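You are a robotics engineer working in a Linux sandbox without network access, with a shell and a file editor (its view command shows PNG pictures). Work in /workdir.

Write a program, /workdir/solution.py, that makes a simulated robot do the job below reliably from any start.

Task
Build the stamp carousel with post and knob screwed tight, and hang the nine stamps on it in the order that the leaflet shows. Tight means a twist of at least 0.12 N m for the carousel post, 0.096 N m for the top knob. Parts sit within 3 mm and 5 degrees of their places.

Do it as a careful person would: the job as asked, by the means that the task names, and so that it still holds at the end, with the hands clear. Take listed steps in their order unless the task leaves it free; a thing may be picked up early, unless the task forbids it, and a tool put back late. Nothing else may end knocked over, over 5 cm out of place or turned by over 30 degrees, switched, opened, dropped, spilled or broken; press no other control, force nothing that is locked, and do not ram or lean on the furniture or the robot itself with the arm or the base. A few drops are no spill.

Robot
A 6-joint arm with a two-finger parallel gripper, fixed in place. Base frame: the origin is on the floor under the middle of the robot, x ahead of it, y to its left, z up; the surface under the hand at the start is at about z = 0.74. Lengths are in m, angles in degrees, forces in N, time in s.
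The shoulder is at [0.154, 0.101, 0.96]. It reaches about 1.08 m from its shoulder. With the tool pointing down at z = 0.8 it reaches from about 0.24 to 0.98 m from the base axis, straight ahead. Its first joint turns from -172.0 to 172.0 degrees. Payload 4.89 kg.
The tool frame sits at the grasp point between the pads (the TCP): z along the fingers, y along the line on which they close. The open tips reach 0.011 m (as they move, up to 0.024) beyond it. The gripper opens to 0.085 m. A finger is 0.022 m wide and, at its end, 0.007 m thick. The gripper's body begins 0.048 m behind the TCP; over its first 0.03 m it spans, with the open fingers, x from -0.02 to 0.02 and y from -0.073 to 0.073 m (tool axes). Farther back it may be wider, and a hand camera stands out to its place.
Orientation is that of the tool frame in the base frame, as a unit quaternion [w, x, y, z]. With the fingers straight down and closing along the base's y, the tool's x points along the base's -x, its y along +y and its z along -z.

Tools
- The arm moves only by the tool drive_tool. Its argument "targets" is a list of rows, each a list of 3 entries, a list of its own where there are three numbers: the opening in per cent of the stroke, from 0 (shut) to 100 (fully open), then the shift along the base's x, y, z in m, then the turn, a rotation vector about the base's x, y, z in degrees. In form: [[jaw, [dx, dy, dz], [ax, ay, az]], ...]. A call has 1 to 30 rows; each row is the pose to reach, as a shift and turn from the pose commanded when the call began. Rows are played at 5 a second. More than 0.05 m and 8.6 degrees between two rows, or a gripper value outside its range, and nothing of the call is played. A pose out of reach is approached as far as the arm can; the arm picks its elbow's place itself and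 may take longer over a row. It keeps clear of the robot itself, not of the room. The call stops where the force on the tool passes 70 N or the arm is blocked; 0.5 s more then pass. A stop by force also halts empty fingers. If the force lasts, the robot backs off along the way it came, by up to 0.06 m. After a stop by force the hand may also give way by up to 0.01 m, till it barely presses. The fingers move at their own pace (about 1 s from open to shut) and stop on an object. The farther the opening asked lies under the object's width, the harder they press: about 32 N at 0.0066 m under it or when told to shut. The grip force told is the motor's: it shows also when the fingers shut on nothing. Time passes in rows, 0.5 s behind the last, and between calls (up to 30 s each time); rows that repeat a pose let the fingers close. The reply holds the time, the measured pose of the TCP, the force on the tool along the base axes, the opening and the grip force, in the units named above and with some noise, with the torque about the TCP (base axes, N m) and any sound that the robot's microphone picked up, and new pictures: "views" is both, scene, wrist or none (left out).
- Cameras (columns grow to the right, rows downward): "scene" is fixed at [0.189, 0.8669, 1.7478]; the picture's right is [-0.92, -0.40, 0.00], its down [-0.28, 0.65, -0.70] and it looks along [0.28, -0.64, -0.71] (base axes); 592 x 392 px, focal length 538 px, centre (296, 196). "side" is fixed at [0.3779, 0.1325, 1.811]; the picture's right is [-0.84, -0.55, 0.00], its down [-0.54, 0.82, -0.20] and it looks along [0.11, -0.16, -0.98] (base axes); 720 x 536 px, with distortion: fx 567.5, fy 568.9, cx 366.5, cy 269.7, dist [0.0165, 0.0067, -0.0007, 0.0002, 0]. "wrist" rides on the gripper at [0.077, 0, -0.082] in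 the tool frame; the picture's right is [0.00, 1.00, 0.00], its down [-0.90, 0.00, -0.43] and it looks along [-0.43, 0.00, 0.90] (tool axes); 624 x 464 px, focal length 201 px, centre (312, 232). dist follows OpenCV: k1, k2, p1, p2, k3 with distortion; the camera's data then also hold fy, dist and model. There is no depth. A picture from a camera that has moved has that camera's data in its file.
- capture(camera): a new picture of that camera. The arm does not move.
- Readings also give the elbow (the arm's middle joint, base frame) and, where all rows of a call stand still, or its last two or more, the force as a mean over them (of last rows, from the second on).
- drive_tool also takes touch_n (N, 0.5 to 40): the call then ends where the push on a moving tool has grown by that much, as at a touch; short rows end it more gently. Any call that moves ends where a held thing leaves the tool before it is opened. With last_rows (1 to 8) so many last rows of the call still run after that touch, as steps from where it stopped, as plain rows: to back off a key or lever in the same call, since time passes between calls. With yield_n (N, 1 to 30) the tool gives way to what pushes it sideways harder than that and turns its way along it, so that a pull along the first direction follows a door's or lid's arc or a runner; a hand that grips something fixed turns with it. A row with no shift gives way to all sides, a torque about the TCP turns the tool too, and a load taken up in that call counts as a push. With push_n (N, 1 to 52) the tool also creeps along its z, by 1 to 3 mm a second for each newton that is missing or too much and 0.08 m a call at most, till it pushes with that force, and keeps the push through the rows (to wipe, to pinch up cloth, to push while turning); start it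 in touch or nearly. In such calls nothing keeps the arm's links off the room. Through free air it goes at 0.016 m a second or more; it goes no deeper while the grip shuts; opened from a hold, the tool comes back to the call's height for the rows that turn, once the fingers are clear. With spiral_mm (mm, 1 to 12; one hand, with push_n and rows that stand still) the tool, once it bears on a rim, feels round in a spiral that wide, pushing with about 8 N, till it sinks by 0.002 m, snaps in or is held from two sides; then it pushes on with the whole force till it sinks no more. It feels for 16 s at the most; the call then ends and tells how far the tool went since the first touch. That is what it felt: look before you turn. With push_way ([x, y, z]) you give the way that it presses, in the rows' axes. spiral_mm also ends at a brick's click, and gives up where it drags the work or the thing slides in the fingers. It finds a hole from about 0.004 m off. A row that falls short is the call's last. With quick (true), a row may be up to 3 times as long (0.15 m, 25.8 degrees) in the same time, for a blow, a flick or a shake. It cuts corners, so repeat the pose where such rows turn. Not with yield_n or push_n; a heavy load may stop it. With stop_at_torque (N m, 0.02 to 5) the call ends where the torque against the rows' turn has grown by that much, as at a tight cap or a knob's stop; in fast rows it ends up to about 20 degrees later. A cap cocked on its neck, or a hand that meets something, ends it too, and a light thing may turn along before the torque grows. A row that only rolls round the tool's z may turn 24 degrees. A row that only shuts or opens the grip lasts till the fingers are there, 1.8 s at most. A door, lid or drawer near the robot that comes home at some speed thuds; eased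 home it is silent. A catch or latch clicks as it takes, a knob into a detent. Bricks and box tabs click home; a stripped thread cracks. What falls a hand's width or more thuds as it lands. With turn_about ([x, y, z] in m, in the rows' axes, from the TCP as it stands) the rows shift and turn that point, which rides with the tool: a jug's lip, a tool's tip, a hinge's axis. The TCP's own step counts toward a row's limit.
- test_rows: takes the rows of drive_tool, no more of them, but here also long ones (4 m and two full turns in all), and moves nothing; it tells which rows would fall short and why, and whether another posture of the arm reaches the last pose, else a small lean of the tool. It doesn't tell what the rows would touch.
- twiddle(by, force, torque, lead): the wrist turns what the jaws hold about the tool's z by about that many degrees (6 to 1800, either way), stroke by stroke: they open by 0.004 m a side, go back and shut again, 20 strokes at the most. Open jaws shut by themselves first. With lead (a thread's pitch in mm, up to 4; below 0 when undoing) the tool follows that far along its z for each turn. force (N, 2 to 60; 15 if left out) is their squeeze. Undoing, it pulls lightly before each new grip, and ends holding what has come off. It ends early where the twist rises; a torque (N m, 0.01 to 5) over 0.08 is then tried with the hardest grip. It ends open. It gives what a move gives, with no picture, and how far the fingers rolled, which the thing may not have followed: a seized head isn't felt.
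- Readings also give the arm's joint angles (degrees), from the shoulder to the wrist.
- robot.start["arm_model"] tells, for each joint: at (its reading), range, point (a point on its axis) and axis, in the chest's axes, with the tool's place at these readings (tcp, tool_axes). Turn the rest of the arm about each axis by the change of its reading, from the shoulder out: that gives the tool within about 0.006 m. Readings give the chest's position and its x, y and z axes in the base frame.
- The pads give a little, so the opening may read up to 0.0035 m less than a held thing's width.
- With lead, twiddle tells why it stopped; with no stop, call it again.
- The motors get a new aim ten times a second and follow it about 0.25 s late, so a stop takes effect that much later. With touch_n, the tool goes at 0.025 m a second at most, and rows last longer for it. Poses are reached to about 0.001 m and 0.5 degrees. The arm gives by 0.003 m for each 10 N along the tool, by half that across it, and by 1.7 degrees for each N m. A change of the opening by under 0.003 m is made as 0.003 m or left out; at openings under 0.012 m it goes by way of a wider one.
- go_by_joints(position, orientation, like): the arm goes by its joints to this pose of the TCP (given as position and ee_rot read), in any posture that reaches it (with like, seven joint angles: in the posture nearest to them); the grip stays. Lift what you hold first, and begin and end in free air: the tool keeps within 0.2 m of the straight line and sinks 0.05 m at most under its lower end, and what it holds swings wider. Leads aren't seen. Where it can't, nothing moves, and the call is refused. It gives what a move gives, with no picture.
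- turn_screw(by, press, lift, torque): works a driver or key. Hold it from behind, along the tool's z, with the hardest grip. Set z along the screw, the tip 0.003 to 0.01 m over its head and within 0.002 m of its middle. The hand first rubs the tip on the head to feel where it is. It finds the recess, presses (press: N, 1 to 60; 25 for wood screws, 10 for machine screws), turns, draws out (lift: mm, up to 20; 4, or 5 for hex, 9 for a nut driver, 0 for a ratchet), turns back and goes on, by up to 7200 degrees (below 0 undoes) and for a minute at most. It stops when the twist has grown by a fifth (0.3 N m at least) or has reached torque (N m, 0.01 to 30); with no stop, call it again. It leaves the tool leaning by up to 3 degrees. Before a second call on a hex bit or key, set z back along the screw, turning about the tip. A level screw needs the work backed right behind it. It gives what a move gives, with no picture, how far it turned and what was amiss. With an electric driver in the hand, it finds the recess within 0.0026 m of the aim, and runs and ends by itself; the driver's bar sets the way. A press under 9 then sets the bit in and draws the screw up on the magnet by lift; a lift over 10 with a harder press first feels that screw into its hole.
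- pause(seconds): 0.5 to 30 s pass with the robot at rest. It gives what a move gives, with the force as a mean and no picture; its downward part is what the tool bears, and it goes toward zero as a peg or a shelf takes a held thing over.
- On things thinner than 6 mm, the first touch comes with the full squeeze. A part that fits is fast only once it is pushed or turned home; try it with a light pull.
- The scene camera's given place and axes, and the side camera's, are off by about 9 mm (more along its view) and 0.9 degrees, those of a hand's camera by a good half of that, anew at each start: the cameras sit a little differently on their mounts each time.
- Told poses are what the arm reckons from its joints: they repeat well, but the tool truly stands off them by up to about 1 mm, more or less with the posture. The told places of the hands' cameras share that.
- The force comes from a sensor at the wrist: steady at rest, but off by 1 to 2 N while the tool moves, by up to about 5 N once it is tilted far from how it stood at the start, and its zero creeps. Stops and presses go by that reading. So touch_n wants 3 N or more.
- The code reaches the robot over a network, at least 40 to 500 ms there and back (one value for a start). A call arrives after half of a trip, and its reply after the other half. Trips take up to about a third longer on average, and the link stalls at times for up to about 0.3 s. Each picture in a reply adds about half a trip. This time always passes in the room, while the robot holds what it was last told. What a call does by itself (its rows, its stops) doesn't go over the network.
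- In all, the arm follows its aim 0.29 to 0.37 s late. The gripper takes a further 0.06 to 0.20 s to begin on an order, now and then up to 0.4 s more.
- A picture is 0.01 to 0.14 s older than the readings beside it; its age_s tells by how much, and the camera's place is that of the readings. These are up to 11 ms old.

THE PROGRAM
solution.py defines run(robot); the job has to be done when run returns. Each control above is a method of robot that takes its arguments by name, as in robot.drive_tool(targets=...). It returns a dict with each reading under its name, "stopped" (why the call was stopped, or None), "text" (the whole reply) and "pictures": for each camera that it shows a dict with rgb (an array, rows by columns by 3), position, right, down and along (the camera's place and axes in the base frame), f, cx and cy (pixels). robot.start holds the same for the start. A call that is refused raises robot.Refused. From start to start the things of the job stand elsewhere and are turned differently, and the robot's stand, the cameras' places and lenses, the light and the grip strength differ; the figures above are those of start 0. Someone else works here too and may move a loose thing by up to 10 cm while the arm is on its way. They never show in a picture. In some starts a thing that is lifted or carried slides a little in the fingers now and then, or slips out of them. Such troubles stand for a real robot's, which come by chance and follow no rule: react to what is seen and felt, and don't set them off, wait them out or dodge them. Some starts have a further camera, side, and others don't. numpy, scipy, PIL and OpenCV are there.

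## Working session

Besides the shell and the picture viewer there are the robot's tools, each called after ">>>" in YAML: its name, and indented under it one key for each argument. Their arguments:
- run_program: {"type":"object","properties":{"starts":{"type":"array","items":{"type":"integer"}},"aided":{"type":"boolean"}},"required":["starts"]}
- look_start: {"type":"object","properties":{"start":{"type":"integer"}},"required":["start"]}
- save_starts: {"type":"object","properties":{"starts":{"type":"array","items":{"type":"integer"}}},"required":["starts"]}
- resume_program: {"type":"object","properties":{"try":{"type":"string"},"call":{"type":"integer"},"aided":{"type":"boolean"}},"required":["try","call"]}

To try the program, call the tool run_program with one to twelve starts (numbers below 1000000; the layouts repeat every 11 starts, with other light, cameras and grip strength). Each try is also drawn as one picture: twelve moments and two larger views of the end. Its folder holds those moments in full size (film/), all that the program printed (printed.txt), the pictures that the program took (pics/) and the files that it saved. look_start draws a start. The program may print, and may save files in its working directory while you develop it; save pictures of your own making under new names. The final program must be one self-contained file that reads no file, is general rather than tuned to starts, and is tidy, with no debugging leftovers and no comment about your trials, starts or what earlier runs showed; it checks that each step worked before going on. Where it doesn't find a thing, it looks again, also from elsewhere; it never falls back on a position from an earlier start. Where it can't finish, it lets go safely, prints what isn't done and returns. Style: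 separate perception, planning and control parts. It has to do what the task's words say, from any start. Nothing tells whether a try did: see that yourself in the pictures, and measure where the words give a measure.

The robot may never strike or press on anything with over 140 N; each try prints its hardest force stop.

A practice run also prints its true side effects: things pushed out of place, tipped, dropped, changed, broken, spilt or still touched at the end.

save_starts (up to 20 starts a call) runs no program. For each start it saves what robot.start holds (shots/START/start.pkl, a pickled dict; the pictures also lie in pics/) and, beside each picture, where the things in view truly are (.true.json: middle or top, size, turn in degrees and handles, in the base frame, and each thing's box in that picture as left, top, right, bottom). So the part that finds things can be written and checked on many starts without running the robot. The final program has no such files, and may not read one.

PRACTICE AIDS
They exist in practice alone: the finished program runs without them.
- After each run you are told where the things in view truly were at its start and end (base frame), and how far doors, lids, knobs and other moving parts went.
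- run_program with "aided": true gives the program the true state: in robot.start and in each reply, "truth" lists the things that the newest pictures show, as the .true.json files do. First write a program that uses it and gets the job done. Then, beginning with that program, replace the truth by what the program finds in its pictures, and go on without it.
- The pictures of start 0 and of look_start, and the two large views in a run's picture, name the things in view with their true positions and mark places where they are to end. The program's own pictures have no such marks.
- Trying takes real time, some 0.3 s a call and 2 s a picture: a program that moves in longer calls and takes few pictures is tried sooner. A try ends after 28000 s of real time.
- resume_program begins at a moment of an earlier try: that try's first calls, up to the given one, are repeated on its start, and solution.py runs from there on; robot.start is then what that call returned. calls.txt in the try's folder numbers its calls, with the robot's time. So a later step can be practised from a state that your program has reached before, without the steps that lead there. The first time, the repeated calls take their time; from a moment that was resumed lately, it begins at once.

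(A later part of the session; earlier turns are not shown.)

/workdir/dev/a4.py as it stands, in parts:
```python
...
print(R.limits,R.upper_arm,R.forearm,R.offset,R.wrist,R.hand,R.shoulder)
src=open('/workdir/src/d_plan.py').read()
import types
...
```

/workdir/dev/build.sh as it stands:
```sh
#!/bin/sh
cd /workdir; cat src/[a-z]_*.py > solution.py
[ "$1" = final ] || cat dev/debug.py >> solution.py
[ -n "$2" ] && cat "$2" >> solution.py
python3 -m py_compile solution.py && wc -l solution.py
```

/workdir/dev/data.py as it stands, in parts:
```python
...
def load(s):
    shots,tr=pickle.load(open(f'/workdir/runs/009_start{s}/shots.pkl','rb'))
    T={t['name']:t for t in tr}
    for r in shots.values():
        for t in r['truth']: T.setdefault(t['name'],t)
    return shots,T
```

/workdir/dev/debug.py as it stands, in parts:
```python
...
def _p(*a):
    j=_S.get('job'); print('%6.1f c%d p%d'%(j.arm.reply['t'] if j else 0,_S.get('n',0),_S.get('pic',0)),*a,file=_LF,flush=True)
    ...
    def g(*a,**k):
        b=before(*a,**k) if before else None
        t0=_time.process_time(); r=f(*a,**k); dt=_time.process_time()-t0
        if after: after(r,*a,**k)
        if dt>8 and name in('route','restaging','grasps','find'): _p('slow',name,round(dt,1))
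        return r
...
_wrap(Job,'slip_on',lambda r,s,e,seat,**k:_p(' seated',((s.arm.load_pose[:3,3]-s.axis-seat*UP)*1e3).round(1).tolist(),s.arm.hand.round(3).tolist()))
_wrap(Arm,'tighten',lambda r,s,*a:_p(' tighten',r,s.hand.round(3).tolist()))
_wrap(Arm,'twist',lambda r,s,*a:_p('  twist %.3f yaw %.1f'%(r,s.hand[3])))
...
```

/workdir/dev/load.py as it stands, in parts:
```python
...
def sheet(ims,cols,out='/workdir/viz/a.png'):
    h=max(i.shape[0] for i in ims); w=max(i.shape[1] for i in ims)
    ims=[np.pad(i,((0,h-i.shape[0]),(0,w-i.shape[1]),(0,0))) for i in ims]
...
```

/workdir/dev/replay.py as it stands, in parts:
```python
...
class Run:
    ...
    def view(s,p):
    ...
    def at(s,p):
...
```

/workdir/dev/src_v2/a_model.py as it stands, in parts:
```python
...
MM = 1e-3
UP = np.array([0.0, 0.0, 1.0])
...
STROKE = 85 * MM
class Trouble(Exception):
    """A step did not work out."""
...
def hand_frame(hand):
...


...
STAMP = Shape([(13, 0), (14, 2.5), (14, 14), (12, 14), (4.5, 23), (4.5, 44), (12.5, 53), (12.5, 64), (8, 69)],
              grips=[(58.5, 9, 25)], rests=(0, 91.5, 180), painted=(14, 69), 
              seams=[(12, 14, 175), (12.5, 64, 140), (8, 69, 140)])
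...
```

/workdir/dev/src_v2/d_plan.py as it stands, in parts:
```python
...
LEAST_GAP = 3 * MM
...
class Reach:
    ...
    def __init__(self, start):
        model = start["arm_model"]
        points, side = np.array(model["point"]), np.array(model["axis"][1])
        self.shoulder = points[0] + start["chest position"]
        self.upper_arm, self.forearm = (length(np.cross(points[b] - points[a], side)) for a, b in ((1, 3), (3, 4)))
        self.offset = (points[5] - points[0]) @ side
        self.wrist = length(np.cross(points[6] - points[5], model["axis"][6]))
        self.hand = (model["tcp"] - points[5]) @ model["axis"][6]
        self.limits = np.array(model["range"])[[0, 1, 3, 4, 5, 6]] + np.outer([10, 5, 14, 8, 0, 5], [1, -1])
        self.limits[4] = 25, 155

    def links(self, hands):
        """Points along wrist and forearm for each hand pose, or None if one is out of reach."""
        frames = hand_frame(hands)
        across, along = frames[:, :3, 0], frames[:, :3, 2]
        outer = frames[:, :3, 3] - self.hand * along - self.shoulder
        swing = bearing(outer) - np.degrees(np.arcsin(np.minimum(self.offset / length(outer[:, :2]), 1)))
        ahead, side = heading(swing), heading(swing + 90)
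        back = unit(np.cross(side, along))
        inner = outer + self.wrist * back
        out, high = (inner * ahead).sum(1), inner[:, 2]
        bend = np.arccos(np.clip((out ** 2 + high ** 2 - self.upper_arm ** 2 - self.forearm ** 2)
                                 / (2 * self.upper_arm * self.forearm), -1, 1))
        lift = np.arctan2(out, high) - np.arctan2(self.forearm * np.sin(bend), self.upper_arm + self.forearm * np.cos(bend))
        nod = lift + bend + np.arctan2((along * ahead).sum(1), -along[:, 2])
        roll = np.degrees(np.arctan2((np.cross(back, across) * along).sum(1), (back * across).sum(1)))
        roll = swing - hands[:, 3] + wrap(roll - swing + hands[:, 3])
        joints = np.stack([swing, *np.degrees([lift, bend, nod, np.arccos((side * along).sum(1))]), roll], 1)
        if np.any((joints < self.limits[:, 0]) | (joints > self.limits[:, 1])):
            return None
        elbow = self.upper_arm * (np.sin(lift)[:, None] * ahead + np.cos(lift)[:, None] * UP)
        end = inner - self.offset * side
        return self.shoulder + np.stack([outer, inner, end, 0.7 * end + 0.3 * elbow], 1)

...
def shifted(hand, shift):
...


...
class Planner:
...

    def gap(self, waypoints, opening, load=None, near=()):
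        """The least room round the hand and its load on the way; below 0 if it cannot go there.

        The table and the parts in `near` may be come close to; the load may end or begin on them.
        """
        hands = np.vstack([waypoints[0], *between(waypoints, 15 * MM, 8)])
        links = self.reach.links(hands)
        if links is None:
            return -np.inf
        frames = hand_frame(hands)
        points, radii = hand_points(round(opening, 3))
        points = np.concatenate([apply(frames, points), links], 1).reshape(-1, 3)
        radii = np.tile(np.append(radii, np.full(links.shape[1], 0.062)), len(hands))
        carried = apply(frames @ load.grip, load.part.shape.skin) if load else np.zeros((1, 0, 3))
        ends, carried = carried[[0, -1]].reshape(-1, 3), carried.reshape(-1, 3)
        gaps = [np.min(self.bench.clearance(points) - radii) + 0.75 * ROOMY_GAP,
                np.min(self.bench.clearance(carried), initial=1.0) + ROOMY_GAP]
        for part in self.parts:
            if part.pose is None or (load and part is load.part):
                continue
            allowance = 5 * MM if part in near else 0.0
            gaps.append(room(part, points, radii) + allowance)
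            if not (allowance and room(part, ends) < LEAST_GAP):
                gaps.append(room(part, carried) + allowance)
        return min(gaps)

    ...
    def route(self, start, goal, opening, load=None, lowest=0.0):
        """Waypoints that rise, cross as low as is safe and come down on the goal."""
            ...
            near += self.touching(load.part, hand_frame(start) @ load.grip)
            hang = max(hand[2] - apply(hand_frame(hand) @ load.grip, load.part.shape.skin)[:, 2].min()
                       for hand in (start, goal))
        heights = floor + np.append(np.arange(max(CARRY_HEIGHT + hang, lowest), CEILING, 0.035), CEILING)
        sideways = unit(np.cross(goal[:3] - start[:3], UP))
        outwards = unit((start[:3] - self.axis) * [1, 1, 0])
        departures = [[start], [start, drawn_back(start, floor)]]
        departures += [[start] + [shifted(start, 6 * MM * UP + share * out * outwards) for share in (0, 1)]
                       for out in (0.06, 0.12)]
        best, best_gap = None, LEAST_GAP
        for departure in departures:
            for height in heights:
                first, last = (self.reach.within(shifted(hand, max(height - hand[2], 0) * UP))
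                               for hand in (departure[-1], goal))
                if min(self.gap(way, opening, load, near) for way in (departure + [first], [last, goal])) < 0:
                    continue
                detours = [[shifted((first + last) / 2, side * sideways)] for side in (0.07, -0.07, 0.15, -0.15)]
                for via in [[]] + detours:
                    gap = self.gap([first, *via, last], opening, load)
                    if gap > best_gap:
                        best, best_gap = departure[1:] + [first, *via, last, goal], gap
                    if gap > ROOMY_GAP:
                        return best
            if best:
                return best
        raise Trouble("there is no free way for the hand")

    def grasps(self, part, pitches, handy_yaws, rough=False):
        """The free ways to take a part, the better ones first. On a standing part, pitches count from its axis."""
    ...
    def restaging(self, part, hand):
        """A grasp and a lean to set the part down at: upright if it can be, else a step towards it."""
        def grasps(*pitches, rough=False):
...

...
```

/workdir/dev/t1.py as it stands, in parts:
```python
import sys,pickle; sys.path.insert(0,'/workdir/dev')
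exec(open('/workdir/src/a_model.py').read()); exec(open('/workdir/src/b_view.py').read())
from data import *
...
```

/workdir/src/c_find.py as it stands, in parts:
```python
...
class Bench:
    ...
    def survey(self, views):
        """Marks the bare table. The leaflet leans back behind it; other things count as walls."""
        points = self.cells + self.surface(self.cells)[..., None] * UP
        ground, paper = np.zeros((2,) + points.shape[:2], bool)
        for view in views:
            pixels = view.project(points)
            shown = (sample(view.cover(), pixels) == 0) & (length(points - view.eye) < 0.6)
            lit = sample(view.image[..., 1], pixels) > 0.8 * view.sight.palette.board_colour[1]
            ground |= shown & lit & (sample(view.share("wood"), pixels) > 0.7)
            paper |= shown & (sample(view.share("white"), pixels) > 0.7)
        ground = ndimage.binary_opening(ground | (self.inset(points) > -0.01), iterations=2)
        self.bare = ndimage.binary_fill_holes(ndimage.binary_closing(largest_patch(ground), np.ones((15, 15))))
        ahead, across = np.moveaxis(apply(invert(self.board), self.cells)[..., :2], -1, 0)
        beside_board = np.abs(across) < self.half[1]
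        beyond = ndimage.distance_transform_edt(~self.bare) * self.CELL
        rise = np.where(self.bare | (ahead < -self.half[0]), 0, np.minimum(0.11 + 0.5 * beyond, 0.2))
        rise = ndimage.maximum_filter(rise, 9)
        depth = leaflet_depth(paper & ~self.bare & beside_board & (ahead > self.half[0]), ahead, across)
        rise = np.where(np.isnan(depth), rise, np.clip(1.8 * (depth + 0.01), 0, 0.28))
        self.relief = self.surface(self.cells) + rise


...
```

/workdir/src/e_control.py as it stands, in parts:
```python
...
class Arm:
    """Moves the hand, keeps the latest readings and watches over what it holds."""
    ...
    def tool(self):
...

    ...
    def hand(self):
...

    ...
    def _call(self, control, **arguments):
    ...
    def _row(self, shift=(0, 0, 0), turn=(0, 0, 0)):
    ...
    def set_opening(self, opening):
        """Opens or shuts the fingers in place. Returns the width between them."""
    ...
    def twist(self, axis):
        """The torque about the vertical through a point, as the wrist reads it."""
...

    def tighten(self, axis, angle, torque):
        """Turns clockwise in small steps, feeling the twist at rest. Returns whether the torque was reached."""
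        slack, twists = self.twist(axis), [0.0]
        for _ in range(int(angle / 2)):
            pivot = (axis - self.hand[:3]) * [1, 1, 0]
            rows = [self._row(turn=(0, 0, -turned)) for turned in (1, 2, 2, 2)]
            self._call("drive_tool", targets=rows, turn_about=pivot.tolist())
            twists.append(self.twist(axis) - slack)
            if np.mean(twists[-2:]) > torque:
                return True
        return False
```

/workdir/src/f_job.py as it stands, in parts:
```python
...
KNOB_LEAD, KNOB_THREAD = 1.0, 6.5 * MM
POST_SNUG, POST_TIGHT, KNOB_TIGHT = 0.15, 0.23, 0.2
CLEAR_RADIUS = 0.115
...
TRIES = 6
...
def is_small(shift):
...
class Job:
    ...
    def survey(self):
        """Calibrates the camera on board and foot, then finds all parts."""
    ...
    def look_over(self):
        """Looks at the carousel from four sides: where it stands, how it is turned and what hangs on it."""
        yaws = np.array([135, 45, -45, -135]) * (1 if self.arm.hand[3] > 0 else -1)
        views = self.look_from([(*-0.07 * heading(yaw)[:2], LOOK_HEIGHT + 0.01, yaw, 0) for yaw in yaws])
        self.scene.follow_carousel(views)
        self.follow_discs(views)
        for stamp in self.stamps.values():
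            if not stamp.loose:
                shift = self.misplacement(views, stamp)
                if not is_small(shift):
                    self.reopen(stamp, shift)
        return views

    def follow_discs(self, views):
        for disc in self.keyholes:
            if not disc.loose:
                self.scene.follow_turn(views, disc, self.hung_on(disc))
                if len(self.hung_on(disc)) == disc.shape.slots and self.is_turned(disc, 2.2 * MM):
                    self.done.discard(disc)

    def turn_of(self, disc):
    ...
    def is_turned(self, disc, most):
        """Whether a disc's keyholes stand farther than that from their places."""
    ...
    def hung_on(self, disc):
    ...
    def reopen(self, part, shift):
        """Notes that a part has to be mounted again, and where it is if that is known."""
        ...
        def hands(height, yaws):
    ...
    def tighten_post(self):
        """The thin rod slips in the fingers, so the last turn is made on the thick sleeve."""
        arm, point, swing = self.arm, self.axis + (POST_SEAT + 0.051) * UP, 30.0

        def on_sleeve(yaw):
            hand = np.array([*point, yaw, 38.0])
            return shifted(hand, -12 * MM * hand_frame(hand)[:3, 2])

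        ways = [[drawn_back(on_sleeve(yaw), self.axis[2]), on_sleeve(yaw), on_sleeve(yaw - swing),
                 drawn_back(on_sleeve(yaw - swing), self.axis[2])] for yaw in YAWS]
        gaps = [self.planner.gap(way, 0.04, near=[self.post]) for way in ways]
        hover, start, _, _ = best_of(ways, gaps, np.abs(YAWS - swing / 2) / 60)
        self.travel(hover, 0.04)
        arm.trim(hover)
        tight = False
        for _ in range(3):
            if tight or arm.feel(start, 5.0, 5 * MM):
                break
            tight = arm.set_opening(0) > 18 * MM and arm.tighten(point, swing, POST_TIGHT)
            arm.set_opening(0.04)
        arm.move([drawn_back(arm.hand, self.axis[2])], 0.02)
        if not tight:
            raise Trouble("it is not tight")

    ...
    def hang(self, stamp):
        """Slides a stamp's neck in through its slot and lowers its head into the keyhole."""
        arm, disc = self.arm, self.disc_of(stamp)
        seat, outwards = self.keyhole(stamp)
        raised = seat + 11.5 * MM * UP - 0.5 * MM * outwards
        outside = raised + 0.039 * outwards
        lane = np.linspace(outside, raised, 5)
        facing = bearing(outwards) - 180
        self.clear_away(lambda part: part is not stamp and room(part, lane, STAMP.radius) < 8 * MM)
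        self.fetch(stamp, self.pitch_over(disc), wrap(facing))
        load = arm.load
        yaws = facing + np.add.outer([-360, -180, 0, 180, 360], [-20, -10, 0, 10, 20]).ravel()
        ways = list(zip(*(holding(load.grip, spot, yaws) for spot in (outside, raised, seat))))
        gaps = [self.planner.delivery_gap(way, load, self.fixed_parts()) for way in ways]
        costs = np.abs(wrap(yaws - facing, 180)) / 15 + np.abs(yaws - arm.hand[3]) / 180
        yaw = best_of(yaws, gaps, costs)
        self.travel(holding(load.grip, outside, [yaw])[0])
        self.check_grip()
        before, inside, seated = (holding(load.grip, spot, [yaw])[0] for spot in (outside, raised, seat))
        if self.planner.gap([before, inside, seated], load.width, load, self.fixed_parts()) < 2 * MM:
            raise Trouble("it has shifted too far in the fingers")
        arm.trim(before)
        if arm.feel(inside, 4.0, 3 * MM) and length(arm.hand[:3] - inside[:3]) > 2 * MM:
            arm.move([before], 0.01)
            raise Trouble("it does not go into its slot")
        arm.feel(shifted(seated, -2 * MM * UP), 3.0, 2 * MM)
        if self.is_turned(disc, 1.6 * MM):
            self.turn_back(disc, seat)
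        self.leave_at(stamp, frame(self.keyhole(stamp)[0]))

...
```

View /workdir/viz/a.png

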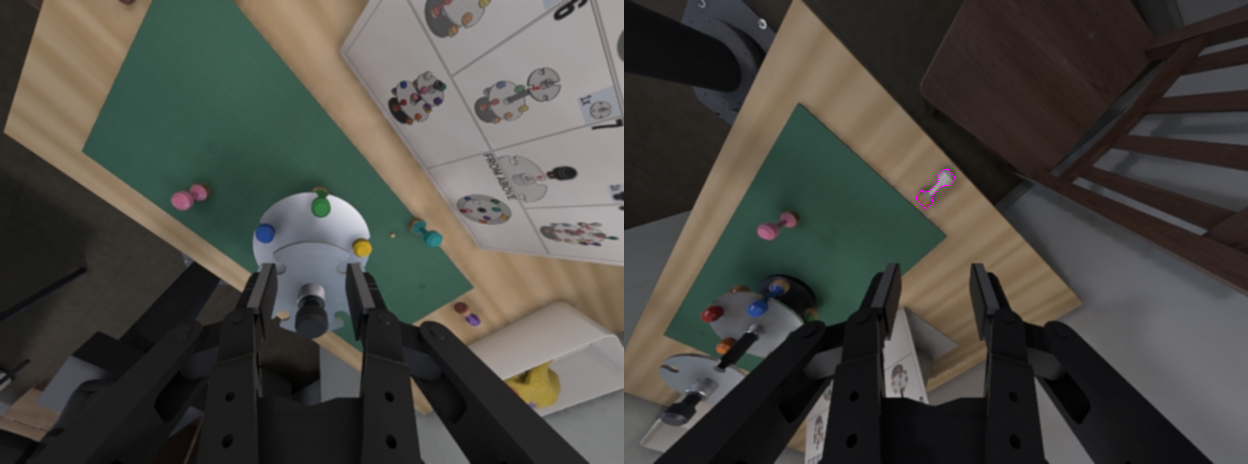

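```bash
cd /workdir; sed -n '33,60p' runs/019_start33/log.txt | cut -c1-190; echo; grep -n -B7 -A3 RECOVER runs/019_start40/log.txt | grep -v twist | cut -c1-200
```

```text
 273.5 c64 p13   twist 0.506 yaw 3.7
 275.1 c65 p13   twist 0.597 yaw 1.7
 275.1 c65 p13  tighten True [0.588, 0.002, 0.828, 1.67, 38.179]
 302.6 c76 p17  carousel 4 True [0.5951, 0.0019, 0.7604] lean 0.0 ERR [-1.9, -0.1, -0.6] tilt 0 yaw -90.0
 302.6 c76 p17  measure post 4 1.63 [0.3, -0.0, -1.0] [0.5951, 0.0019, 0.8564] lean 0.0 ERR [-1.9, -0.1, -0.6] tilt 0 yaw -71.0
 302.6 c76 p17 == large disc
 307.5 c78 p18  follow red stamp 1 True 1.77 [0.5556, -0.1078, 0.7799] lean 0.0 ERR [-1.4, 0.2, -0.1] tilt 0 yaw 58.0
 314.0 c80 p18  took red stamp [0.556, -0.108, 0.818, -135.0, 0.0]  off [0.5, -0.4, -0.3] 0.0244 [1.0, -0.8, 0.2]
 314.0 c80 p18  set_down red stamp 0
 318.5 c82 p19  grip red stamp 0.89 d [-0.2, -1.0, 1.4] th 0.1 w 0.0244 [0.5242, -0.1574, 0.804] lean 0.3 ERR [-1.8, 0.6, -2.0] tilt 1 yaw 73.0
 323.0 c84 p19    drive_tool red stamp [0.5266, -0.158, 0.8181] [1.2, -1.0, 0.9] 0.0244 stopped in row 9: the force on the tool changed by as much a  [] 
 327.8 c87 p20  follow red stamp 1 True 1.89 [0.5261, -0.1581, 0.7799] lean 0.0 ERR [-0.9, -0.1, -0.1] tilt 0 yaw 73.0
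 331.3 c89 p21  follow teal stamp 1 True 1.84 [0.4977, -0.0775, 0.7799] lean 0.0 ERR [-1.3, 0.5, -0.1] tilt 0 yaw -98.0
 342.2 c94 p21  took teal stamp [0.498, -0.078, 0.818, -120.0, 0.0]  off [0.1, -0.1, -0.2] 0.0248 [1.0, 0.5, 0.9]
 342.2 c94 p21  set_down teal stamp 0
 346.6 c96 p22  grip teal stamp 0.93 d [-0.1, -1.0, 1.1] th -0.0 w 0.0248 [0.4644, -0.097, 0.8041] lean 0.3 ERR [-1.6, 0.0, -0.9] tilt 1 yaw -98.0
 351.2 c98 p22    drive_tool teal stamp [0.4661, -0.0984, 0.8184] [2.0, -0.1, 1.3] 0.0248 stopped in row 9: the force on the tool changed by as much a  [] 
 355.8 c101 p23  follow teal stamp 1 True 1.79 [0.464, -0.1009, 0.7799] lean 0.0 ERR [-3.0, -1.9, -0.1] tilt 0 yaw -98.0
 360.9 c103 p24  follow large disc 1 True 1.90 [0.6303, 0.2025, 0.7554] lean 0.0 spin 0.0 ERR [-2.7, 0.5, -0.6] tilt 0 yaw -90.0
 380.3 c110 p24 RECOVER <run_path>.Trouble: the fingers did not close on it ['mount_large_disc', 'fetch', 'take']
 401.0 c118 p28  carousel 4 True [0.595, 0.0021, 0.7604] lean 0.0 ERR [-2.0, 0.1, -0.6] tilt 0 yaw -90.0
 406.4 c120 p29  follow large disc 5 False 1.90 [0.6644, 0.2529, 0.7554] lean 0.0 spin -0.2 ERR [-2.6, -0.1, -0.6] tilt 0 yaw -90.0
 406.4 c120 p29 LOOK_ROUND []
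 417.5 c124 p31 == large disc
 421.9 c126 p32  follow large disc 1 True 1.96 [0.6645, 0.2527, 0.7554] lean 0.0 spin -0.2 ERR [-2.5, -0.3, -0.6] tilt 0 yaw -90.0
 433.1 c131 p32  took large disc [0.671, 0.253, 0.776, 0.0, -32.0]  off [0.3, 0.1, 0.2] 0.0289 [0.5, 0.8, 1.8]
 440.9 c134 p33  grip large disc 0.98 d [-0.3, -0.4, -0.3] th 0.3 w 0.0289 [0.5955, 0.0009, 0.9738] lean 0.3 spin 0.3 ERR [-1.5, -0.1, -0.2] tilt 0 yaw -90.0
 447.8 c138 p33    drive_tool large disc [0.6013, 0.0027, 0.9669] [1.4, 0.5, -0.7] 0.0289 stopped in row 7: the force on the tool changed by as much a  [] 

51- 284.0 c76 p13  tighten True [0.743, 0.047, 0.829, 48.604, 38.247]
52- 310.3 c87 p17  carousel 4 True [0.7479, 0.0523, 0.7617] lean 0.0 ERR [0.9, 0.3, 0.7] tilt 0 yaw -91.0
53- 310.3 c87 p17  measure post 4 1.48 [-0.2, 0.0, -0.3] [0.7479, 0.0523, 0.8577] lean 0.0 ERR [0.9, 0.3, 0.7] tilt 0 yaw -92.0
54- 310.3 c87 p17 == large disc
55- 314.5 c89 p18  follow knob 1 True 1.85 [0.8674, 0.0298, 0.7597] lean 0.0 ERR [0.4, -0.2, 0.7] tilt 0 yaw -21.0
56: 330.0 c96 p18 RECOVER <run_path>.Trouble: the fingers did not close on it ['mount_large_disc', 'clear_away', 'restage', 'take']
57- 350.0 c104 p22  carousel 4 True [0.7478, 0.0524, 0.7617] lean 0.0 ERR [0.8, 0.4, 0.7] tilt 0 yaw -91.0
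58- 355.4 c106 p23  follow large disc 5 True 1.85 [0.7881, 0.3109, 0.7567] lean 0.0 spin 18.8 ERR [0.1, 0.9, 0.7] tilt 0 yaw -71.0
59- 355.4 c106 p23 LOOK_ROUND []
--
76- 446.4 c144 p32  turn large disc 0 -0.8 true -1
77- 446.4 c144 p32  measure large disc 1 1.86 [0.1, 0.6, 2.0] [0.7478, 0.0524, 0.8387] lean 0.0 spin -0.8 ERR [0.8, -0.6, 0.7] tilt 0 yaw -19.0
78- 446.4 c144 p32 == blue stamp
79- 452.4 c146 p33  follow blue stamp 1 True 1.60 [0.7206, -0.3528, 0.7524] lean 90.6 ERR [0.6, 0.2, -0.6] tilt 91 yaw -177.0
80- 464.0 c151 p33  took blue stamp [0.722, -0.377, 0.767, -86.441, 0.0]  off [0.3, -0.6, 0.3] 0.0244 [-0.4, 0.2, -0.2]
81- 464.0 c151 p33  set_down blue stamp None
82- 466.2 c152 p33    drive_tool blue stamp [0.7215, -0.3764, 0.8922] [-1.0, 0.1, -0.1] 0.0 stopped in row 5: the held thing left the tool; the commande  [] 
83: 466.2 c152 p33 RECOVER <run_path>.Trouble: it slipped out of the fingers ['hang', 'fetch', 'set_down', 'travel', 'move', '_play', '_call', '_call']
84- 489.5 c161 p37  carousel 4 True [0.7475, 0.0531, 0.7617] lean 0.0 ERR [0.5, 1.1, 0.7] tilt 0 yaw -91.0
85- 489.5 c161 p37  turn large disc 0 -0.7 true -1
86- 489.5 c161 p37 LOOK_ROUND ['blue stamp']
--
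146- 838.4 c312 p67  seated [0.9, 0.3, 1.0] [0.749, 0.052, 0.914, 0.344, -1.375]
147- 842.9 c315 p68  turn large disc 5 -0.8 true -1
148- 842.9 c315 p68  measure spacer 1 1.84 [0.1, -0.0, -1.0] [0.7475, 0.0531, 0.8837] lean 0.0 ERR [0.5, 0.1, 0.7] tilt 0 yaw -170.0
149- 842.9 c315 p68 == small disc
150- 848.4 c317 p69  follow small disc 1 True 1.79 [0.7498, -0.2009, 0.7567] lean 0.0 spin -5.6 ERR [0.8, 0.1, 0.7] tilt 0 yaw -6.0
151- 859.0 c322 p69  took small disc [0.75, -0.201, 0.775, 0.0, -0.0]  off [-0.7, -0.5, 0.4] 0.028 [0.9, -1.1, 0.6]
152- 867.8 c325 p70  grip small disc 0.33 d [-0.8, 0.6, 4.7] th 7.0 w 0.0272 [0.747, 0.0533, 0.9702] lean 7.1 spin 0.6 ERR [0.0, 0.3, -2.8] tilt 0 yaw 6.0
153: 867.8 c325 p70 RECOVER <run_path>.Trouble: it does not lie in the fingers as it should ['mount_small_disc', 'slip_on', 'check_grip']
154- 867.8 c325 p70  set_down small disc None
155- 876.7 c327 p70    drive_tool small disc [0.7373, -0.1379, 0.7752] [0.2, 0.1, -0.7] 0.0272 stopped in row 12: the force on the tool changed by as much   [] 
156- 881.9 c330 p71  follow small disc 1 True 1.86 [0.7381, -0.1372, 0.7567] lean 0.0 spin 0.1 ERR [1.1, 0.8, 0.7] tilt 0 yaw 0.0
```

```bash
cd /workdir; cat > dev/ed.py <<'E'
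def sub(path, old, new, n=1):
    path='/workdir/'+path
    s=open(path).read(); assert s.count(old)==n, (path, old, s.count(old)); open(path,'w').write(s.replace(old,new))
a,b,c,d,e,f=('src/a_model.py','src/b_view.py','src/c_find.py','src/d_plan.py','src/e_control.py','src/f_job.py'); dbg='dev/debug.py'
E
python3 - <<'E'
exec(open('/workdir/dev/ed.py').read())
sub(d,'''    def links(self, hands):
        """Points along wrist and forearm for each hand pose, or None if one is out of reach."""''','''    def links(self, hands, slack=0.0):
        """Points along wrist and forearm for each hand pose, or None if one is out of reach.

        slack: how far the joints may go into the margin that is kept from their stops.
        """''')
sub(d,'''np.any((joints < self.limits[:, 0]) | (joints > self.limits[:, 1]))''','''np.any((joints < self.limits[:, 0] - slack) | (joints > self.limits[:, 1] + slack))''')
sub(d,'''np.outer([10, 5, 14, 8, 0, 5], [1, -1])''','''np.outer([10, 6, 14, 8, 0, 7], [1, -1])''')
sub(d,'''    def gap(self, waypoints, opening, load=None, near=()):''','''    def gap(self, waypoints, opening, load=None, near=(), slack=0.0):''')
sub(d,'''links = self.reach.links(hands)
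''','''links = self.reach.links(hands, slack)
''')
sub(d,'''                       for out in (0.06, 0.12)]
        best, best_gap = None, LEAST_GAP
''','''                       for out in (0.06, 0.12)]
        departures.append([start, shifted(start * [1, 1, 1, 0.9, 0.5], 0.06 * UP)])

        def gap_near(way):
            return self.gap(way, opening, load, near, slack=4.0)

        cramped = min(gap_near([start, start]) - 0.5 * MM, 0)
        best, best_gap = None, LEAST_GAP
''')
sub(d,'''                if min(self.gap(way, opening, load, near) for way in (departure + [first], [last, goal])) < 0:
                    continue
''','''                if gap_near(departure + [first]) < cramped or gap_near([last, goal]) < 0:
                    continue
''')
sub(d,'''self.gap([first, *via, last], opening, load)''','''self.gap([first, *via, last], opening, load, slack=2.0)''')
sub(c,'''        beyond = ndimage.distance_transform_edt(~self.bare) * self.CELL
        rise = np.where(self.bare | (ahead < -self.half[0]), 0, np.minimum(0.11 + 0.5 * beyond, 0.2))
        rise = ndimage.maximum_filter(rise, 9)
''','''        off_table = np.max([way * axis - np.percentile(way * axis[self.bare], 99.5)
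                            for axis in (ahead, across) for way in (-1, 1)], 0)
        things = ndimage.binary_opening(~self.bare & (off_table < -0.01), iterations=2)
        heights = np.where(things, 0.11 + 0.5 * self.CELL * ndimage.distance_transform_edt(~self.bare), 0)
        rise = np.clip(np.maximum(ndimage.maximum_filter(heights, 9), off_table - 0.04), 0, 0.2) * (ahead > -self.half[0])
''')
sub(c,'''"""Marks the bare table. The leaflet leans back behind it; other things count as walls."""''','''"""Marks the bare table. The leaflet leans back on it, other things count as walls, its edge as a slope."""''')
sub(e,'''    def tighten(self, axis, angle, torque):
        """Turns clockwise in small steps, feeling the twist at rest. Returns whether the torque was reached."""
        slack, twists = self.twist(axis), [0.0]
''','''    def tighten(self, axis, angle):
        """Turns clockwise in small steps until the twist leaps at the thread's end. Returns the twist it held."""
        slack, twists = self.twist(axis), []
''')
sub(e,'''            if np.mean(twists[-2:]) > torque:
                return True
        return False
''','''            if len(twists) > 1 and twists[-1] > min(np.median(twists[:-1]) + 0.13, 0.36):
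                break
        return np.convolve(twists, [0.5, 0.5], "valid").max()
''')
sub(f,'''POST_SNUG, POST_TIGHT, KNOB_TIGHT = 0.15, 0.23, 0.2''','''POST_TORQUE, KNOB_TORQUE = 0.15, 0.2''')
sub(f,'POST_SNUG','POST_TORQUE'); sub(f,'KNOB_TIGHT','KNOB_TORQUE')
sub(f,'arm.tighten(point, swing, POST_TIGHT)','arm.tighten(point, swing) > POST_TORQUE')
sub(f,'''* UP, 30.0''','''* UP, 24.0''')
sub(f,'''                if len(self.hung_on(disc)) == disc.shape.slots and self.is_turned(disc, 2.2 * MM):
                    self.done.discard(disc)
''','')
sub(f,'''                if not is_small(shift):
                    self.reopen(stamp, shift)
        return views
''','''                if not is_small(shift):
                    self.reopen(stamp, shift)
        for disc in self.keyholes:
            most = 1.6 * MM if self.tries[disc] < TRIES - 2 else 3 * MM
            if len(self.hung_on(disc)) == disc.shape.slots and self.is_turned(disc, most):
                self.done.discard(disc)
        return views
''')
sub(f,'self.is_turned(disc, 1.6 * MM)','self.is_turned(disc, 1.2 * MM)')
sub(dbg,"_p(' tighten',r,","_p(' tighten %.2f'%r,")
E
sh dev/build.sh; cat > dev/y5.py <<'E'
exec(open('/workdir/dev/replay.py').read())
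ims=[]
for n in ('019_start41','019_start33','019_start43','019_start37'):
    r=Run(n); b=r.bench; old=b.relief.copy(); k=[i for i,(q,ps,l) in enumerate(r.log) if ps[1][1] is not None][0]
    b.survey([r.view(p) for p in range(max(1,k-8),k+1)])
    for rel in (old,b.relief):
        im=np.clip((rel-0.73)/0.3*255,0,255).astype(np.uint8); im=cv2.applyColorMap(im,cv2.COLORMAP_JET)[...,::-1].copy(); im[b.bare]=im[b.bare]//2+120
        ims.append(cv2.resize(im[::-1,::-1],None,fx=1.5,fy=1.5,interpolation=cv2.INTER_NEAREST))
    if n.endswith('41'):
        j=r.at(56); g,lean=j.planner.restaging(r.P['white'],j.arm.hand); print(g.hand.round(3),lean,g.load.rough)
    if n.endswith('33'):
        j=r.at(46); print([w.round(3).tolist() for w in j.planner.route(j.arm.hand,np.array([0.616,0.187,0.9,0,0]),0.047)])
    if n.endswith(('43','37')):
        j=r.at(len(r.log)); print([(s.name,[g.hand.round(2).tolist() for g in j.planner.grasps(s,[30,42],[0])[:1]]) for s in j.hung_on(j.large_disc)])
sheet(ims,2)
E
python3 dev/y5.py
```

```text
2107 solution.py
[  0.811   0.379   0.766 -90.743   0.   ] None False
[[0.682, 0.226, 0.92, -135.369, 27.082], [0.682, 0.226, 0.92, -135.369, 27.082], [0.616, 0.187, 0.9, 0.0, 0.0], [0.616, 0.187, 0.9, 0.0, 0.0]]
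[('blue stamp', [[0.77, -0.03, 0.85, -30.0, 30.0]]), ('green stamp', [[0.86, -0.05, 0.85, -120.0, 30.0]]), ('yellow stamp', []), ('orange stamp', [[0.77, -0.17, 0.85, 30.0, 30.0]]), ('red stamp', [[0.72, -0.1, 0.85, 0.0, 30.0]])]
[('blue stamp', [[0.62, 0.12, 0.85, -30.0, 30.0]]), ('green stamp', [[0.71, 0.1, 0.85, -120.0, 30.0]]), ('yellow stamp', [[0.71, 0.01, 0.85, 120.0, 30.0]]), ('orange stamp', [[0.62, -0.02, 0.85, 30.0, 30.0]]), ('red stamp', [[0.57, 0.05, 0.85, 0.0, 30.0]])]
```

View /workdir/viz/a.png

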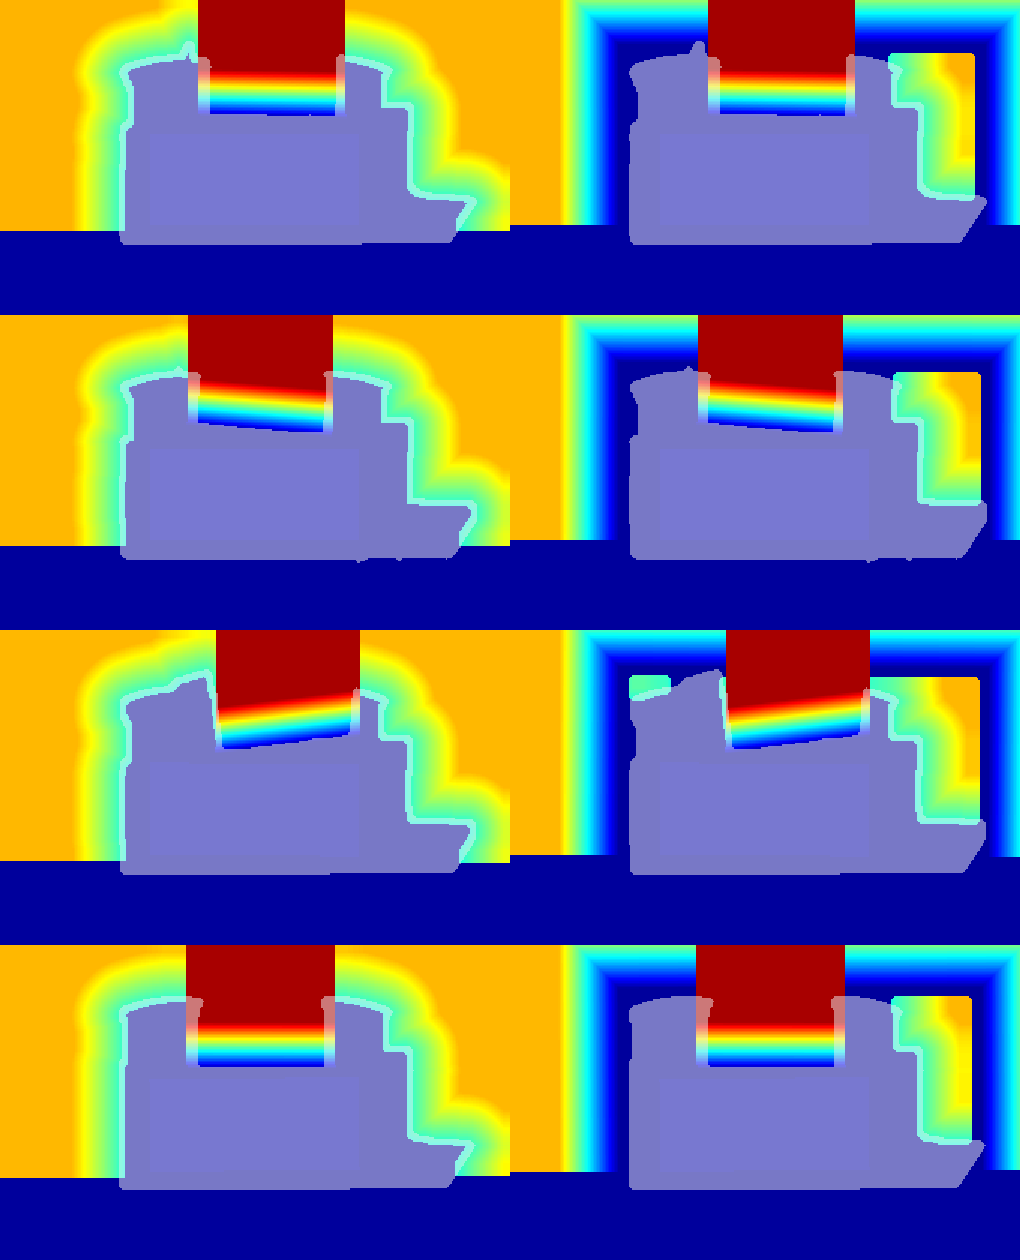

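```bash
cd /workdir; for f in runs/0{09,13,15,19}_start*/log.txt; do awk -v f=$f '/ took /{t=$0} /left the tool/{print f; print "   ", substr(t,1,90); print "   ", substr($0,1,130)}' $f; done 2>/dev/null | cut -c1-150
```

```text
runs/013_start26/log.txt
     489.1 c176 p30  took blue stamp [0.695, -0.122, 0.819, 0.0, 0.0] off [-0.2, 0.3, -0.2] 0.
     492.1 c177 p30    drive_tool blue stamp [0.7626, -0.001, 0.939] [0.0, 0.2, 1.0] 0.0 stopped in row 11: the held thing left the to
runs/013_start27/log.txt
      80.6 c25 p10  took post [0.741, -0.163, 0.898, -150.0, 0.0] off [0.2, 0.0, -0.4] 0.0099 
      82.2 c26 p10    drive_tool post [0.7415, -0.163, 0.9838] [-0.1, -0.1, -0.4] 0.0 stopped in row 5: the held thing left the tool; 
runs/013_start29/log.txt
     139.3 c47 p16  took post [0.678, 0.206, 0.898, 0.0, 0.0] off [0.6, -0.1, 0.4] 0.0101 [-1.
     141.2 c48 p16    drive_tool post [0.6786, 0.2053, 0.9827] [-0.9, -0.5, 0.1] 0.0 stopped in row 5: the held thing left the tool; t
runs/015_start25/log.txt
     462.7 c124 p28  took green stamp [0.602, 0.245, 0.819, -75.0, -0.0]  off [-0.0, -0.1, -0.
     464.6 c125 p28    drive_tool green stamp [0.6019, 0.2452, 0.9389] [-0.6, 0.3, 0.2] 0.0 stopped in row 6: the held thing left the 
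runs/015_start25/log.txt
     785.3 c247 p54  took small disc [0.704, -0.218, 0.774, -75.0, 0.0]  off [-0.5, -0.1, -0.2
     787.3 c248 p54    drive_tool small disc [0.7036, -0.2179, 0.8836] [-0.5, 0.4, 0.5] 0.0 stopped in row 4: the held thing left the 
runs/015_start26/log.txt
    1074.7 c337 p66  took purple stamp [0.522, -0.291, 0.819, 0.0, 0.0]  off [0.9, -0.6, 0.4] 
    1079.0 c338 p66    drive_tool purple stamp [0.6433, -0.0345, 0.958] [0.6, -0.2, 1.3] 0.0 stopped in row 17: the held thing left th
runs/015_start27/log.txt
     680.6 c233 p47  took small disc [0.523, -0.391, 0.774, -60.0, -0.0]  off [0.1, 0.6, 0.4] 
     684.2 c234 p47    drive_tool small disc [0.622, -0.3324, 0.9708] [0.3, -0.4, -0.7] 0.0 stopped in row 13: the held thing left the
runs/015_start31/log.txt
     470.1 c144 p31  took yellow stamp [0.679, -0.338, 0.819, -135.0, 0.0]  off [-0.5, -0.7, 0
     474.1 c145 p31    drive_tool yellow stamp [0.7821, -0.1905, 0.9388] [0.3, 0.2, -0.8] 0.0 stopped in row 16: the held thing left t
runs/019_start40/log.txt
     464.0 c151 p33  took blue stamp [0.722, -0.377, 0.767, -86.441, 0.0]  off [0.3, -0.6, 0.3
     466.2 c152 p33    drive_tool blue stamp [0.7215, -0.3764, 0.8922] [-1.0, 0.1, -0.1] 0.0 stopped in row 5: the held thing left the
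runs/019_start42/log.txt
    1149.6 c318 p63  took white stamp [0.649, 0.256, 0.818, 150.0, 0.0]  off [-0.5, 0.2, 0.5] 
    1151.9 c319 p63    drive_tool white stamp [0.6605, 0.229, 0.911] [-0.4, 0.2, 0.1] 0.0 stopped in row 7: the held thing left the to
```

```bash
cd /workdir; cat > dev/inject.py <<'E'

# ---- dev only: rehearsal of drops ----
_play0=Arm._play; _I={'seen':set(),'last':None}
def _play(self,hands,**o):
    if 'rng' not in _I: _I['rng']=np.random.default_rng(int(abs(np.sum(self.robot.start['pictures']['wrist']['rgb'].astype(np.int64))))%100000)
    load=self.load; rng=_I['rng']
    if load and not o and load is not _I['last'] and len(hands)>6:
        _I['last']=load
        if load.part.name not in _I['seen'] and rng.random()<(0.28 if load.part.shape is STAMP else 0.5):
            _I['seen'].add(load.part.name)
            k=int(rng.integers(2,min(len(hands)-2,16))); tool=self.tool; fr=hand_frame(hands[:k+2])
            turns=Rotation.from_matrix(fr[:,:3,:3]@tool[:3,:3].T).as_rotvec(degrees=True)
            rows=[self._row(s,t) for s,t in zip(fr[:,:3,3]-tool[:3,3],turns)]
            for r in rows[k:]: r[0]=100*(load.width+0.008)/STROKE
            self.load=None; self._call('drive_tool',targets=rows); self.set_opening(0)
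            _p('INJECTED DROP',load.part.name,self.hand.round(3).tolist())
            raise Trouble('it slipped out of the fingers')
    return _play0(self,hands,**o)
Arm._play=_play
E
sh dev/build.sh dbg dev/inject.py
```

```text
2126 solution.py
```

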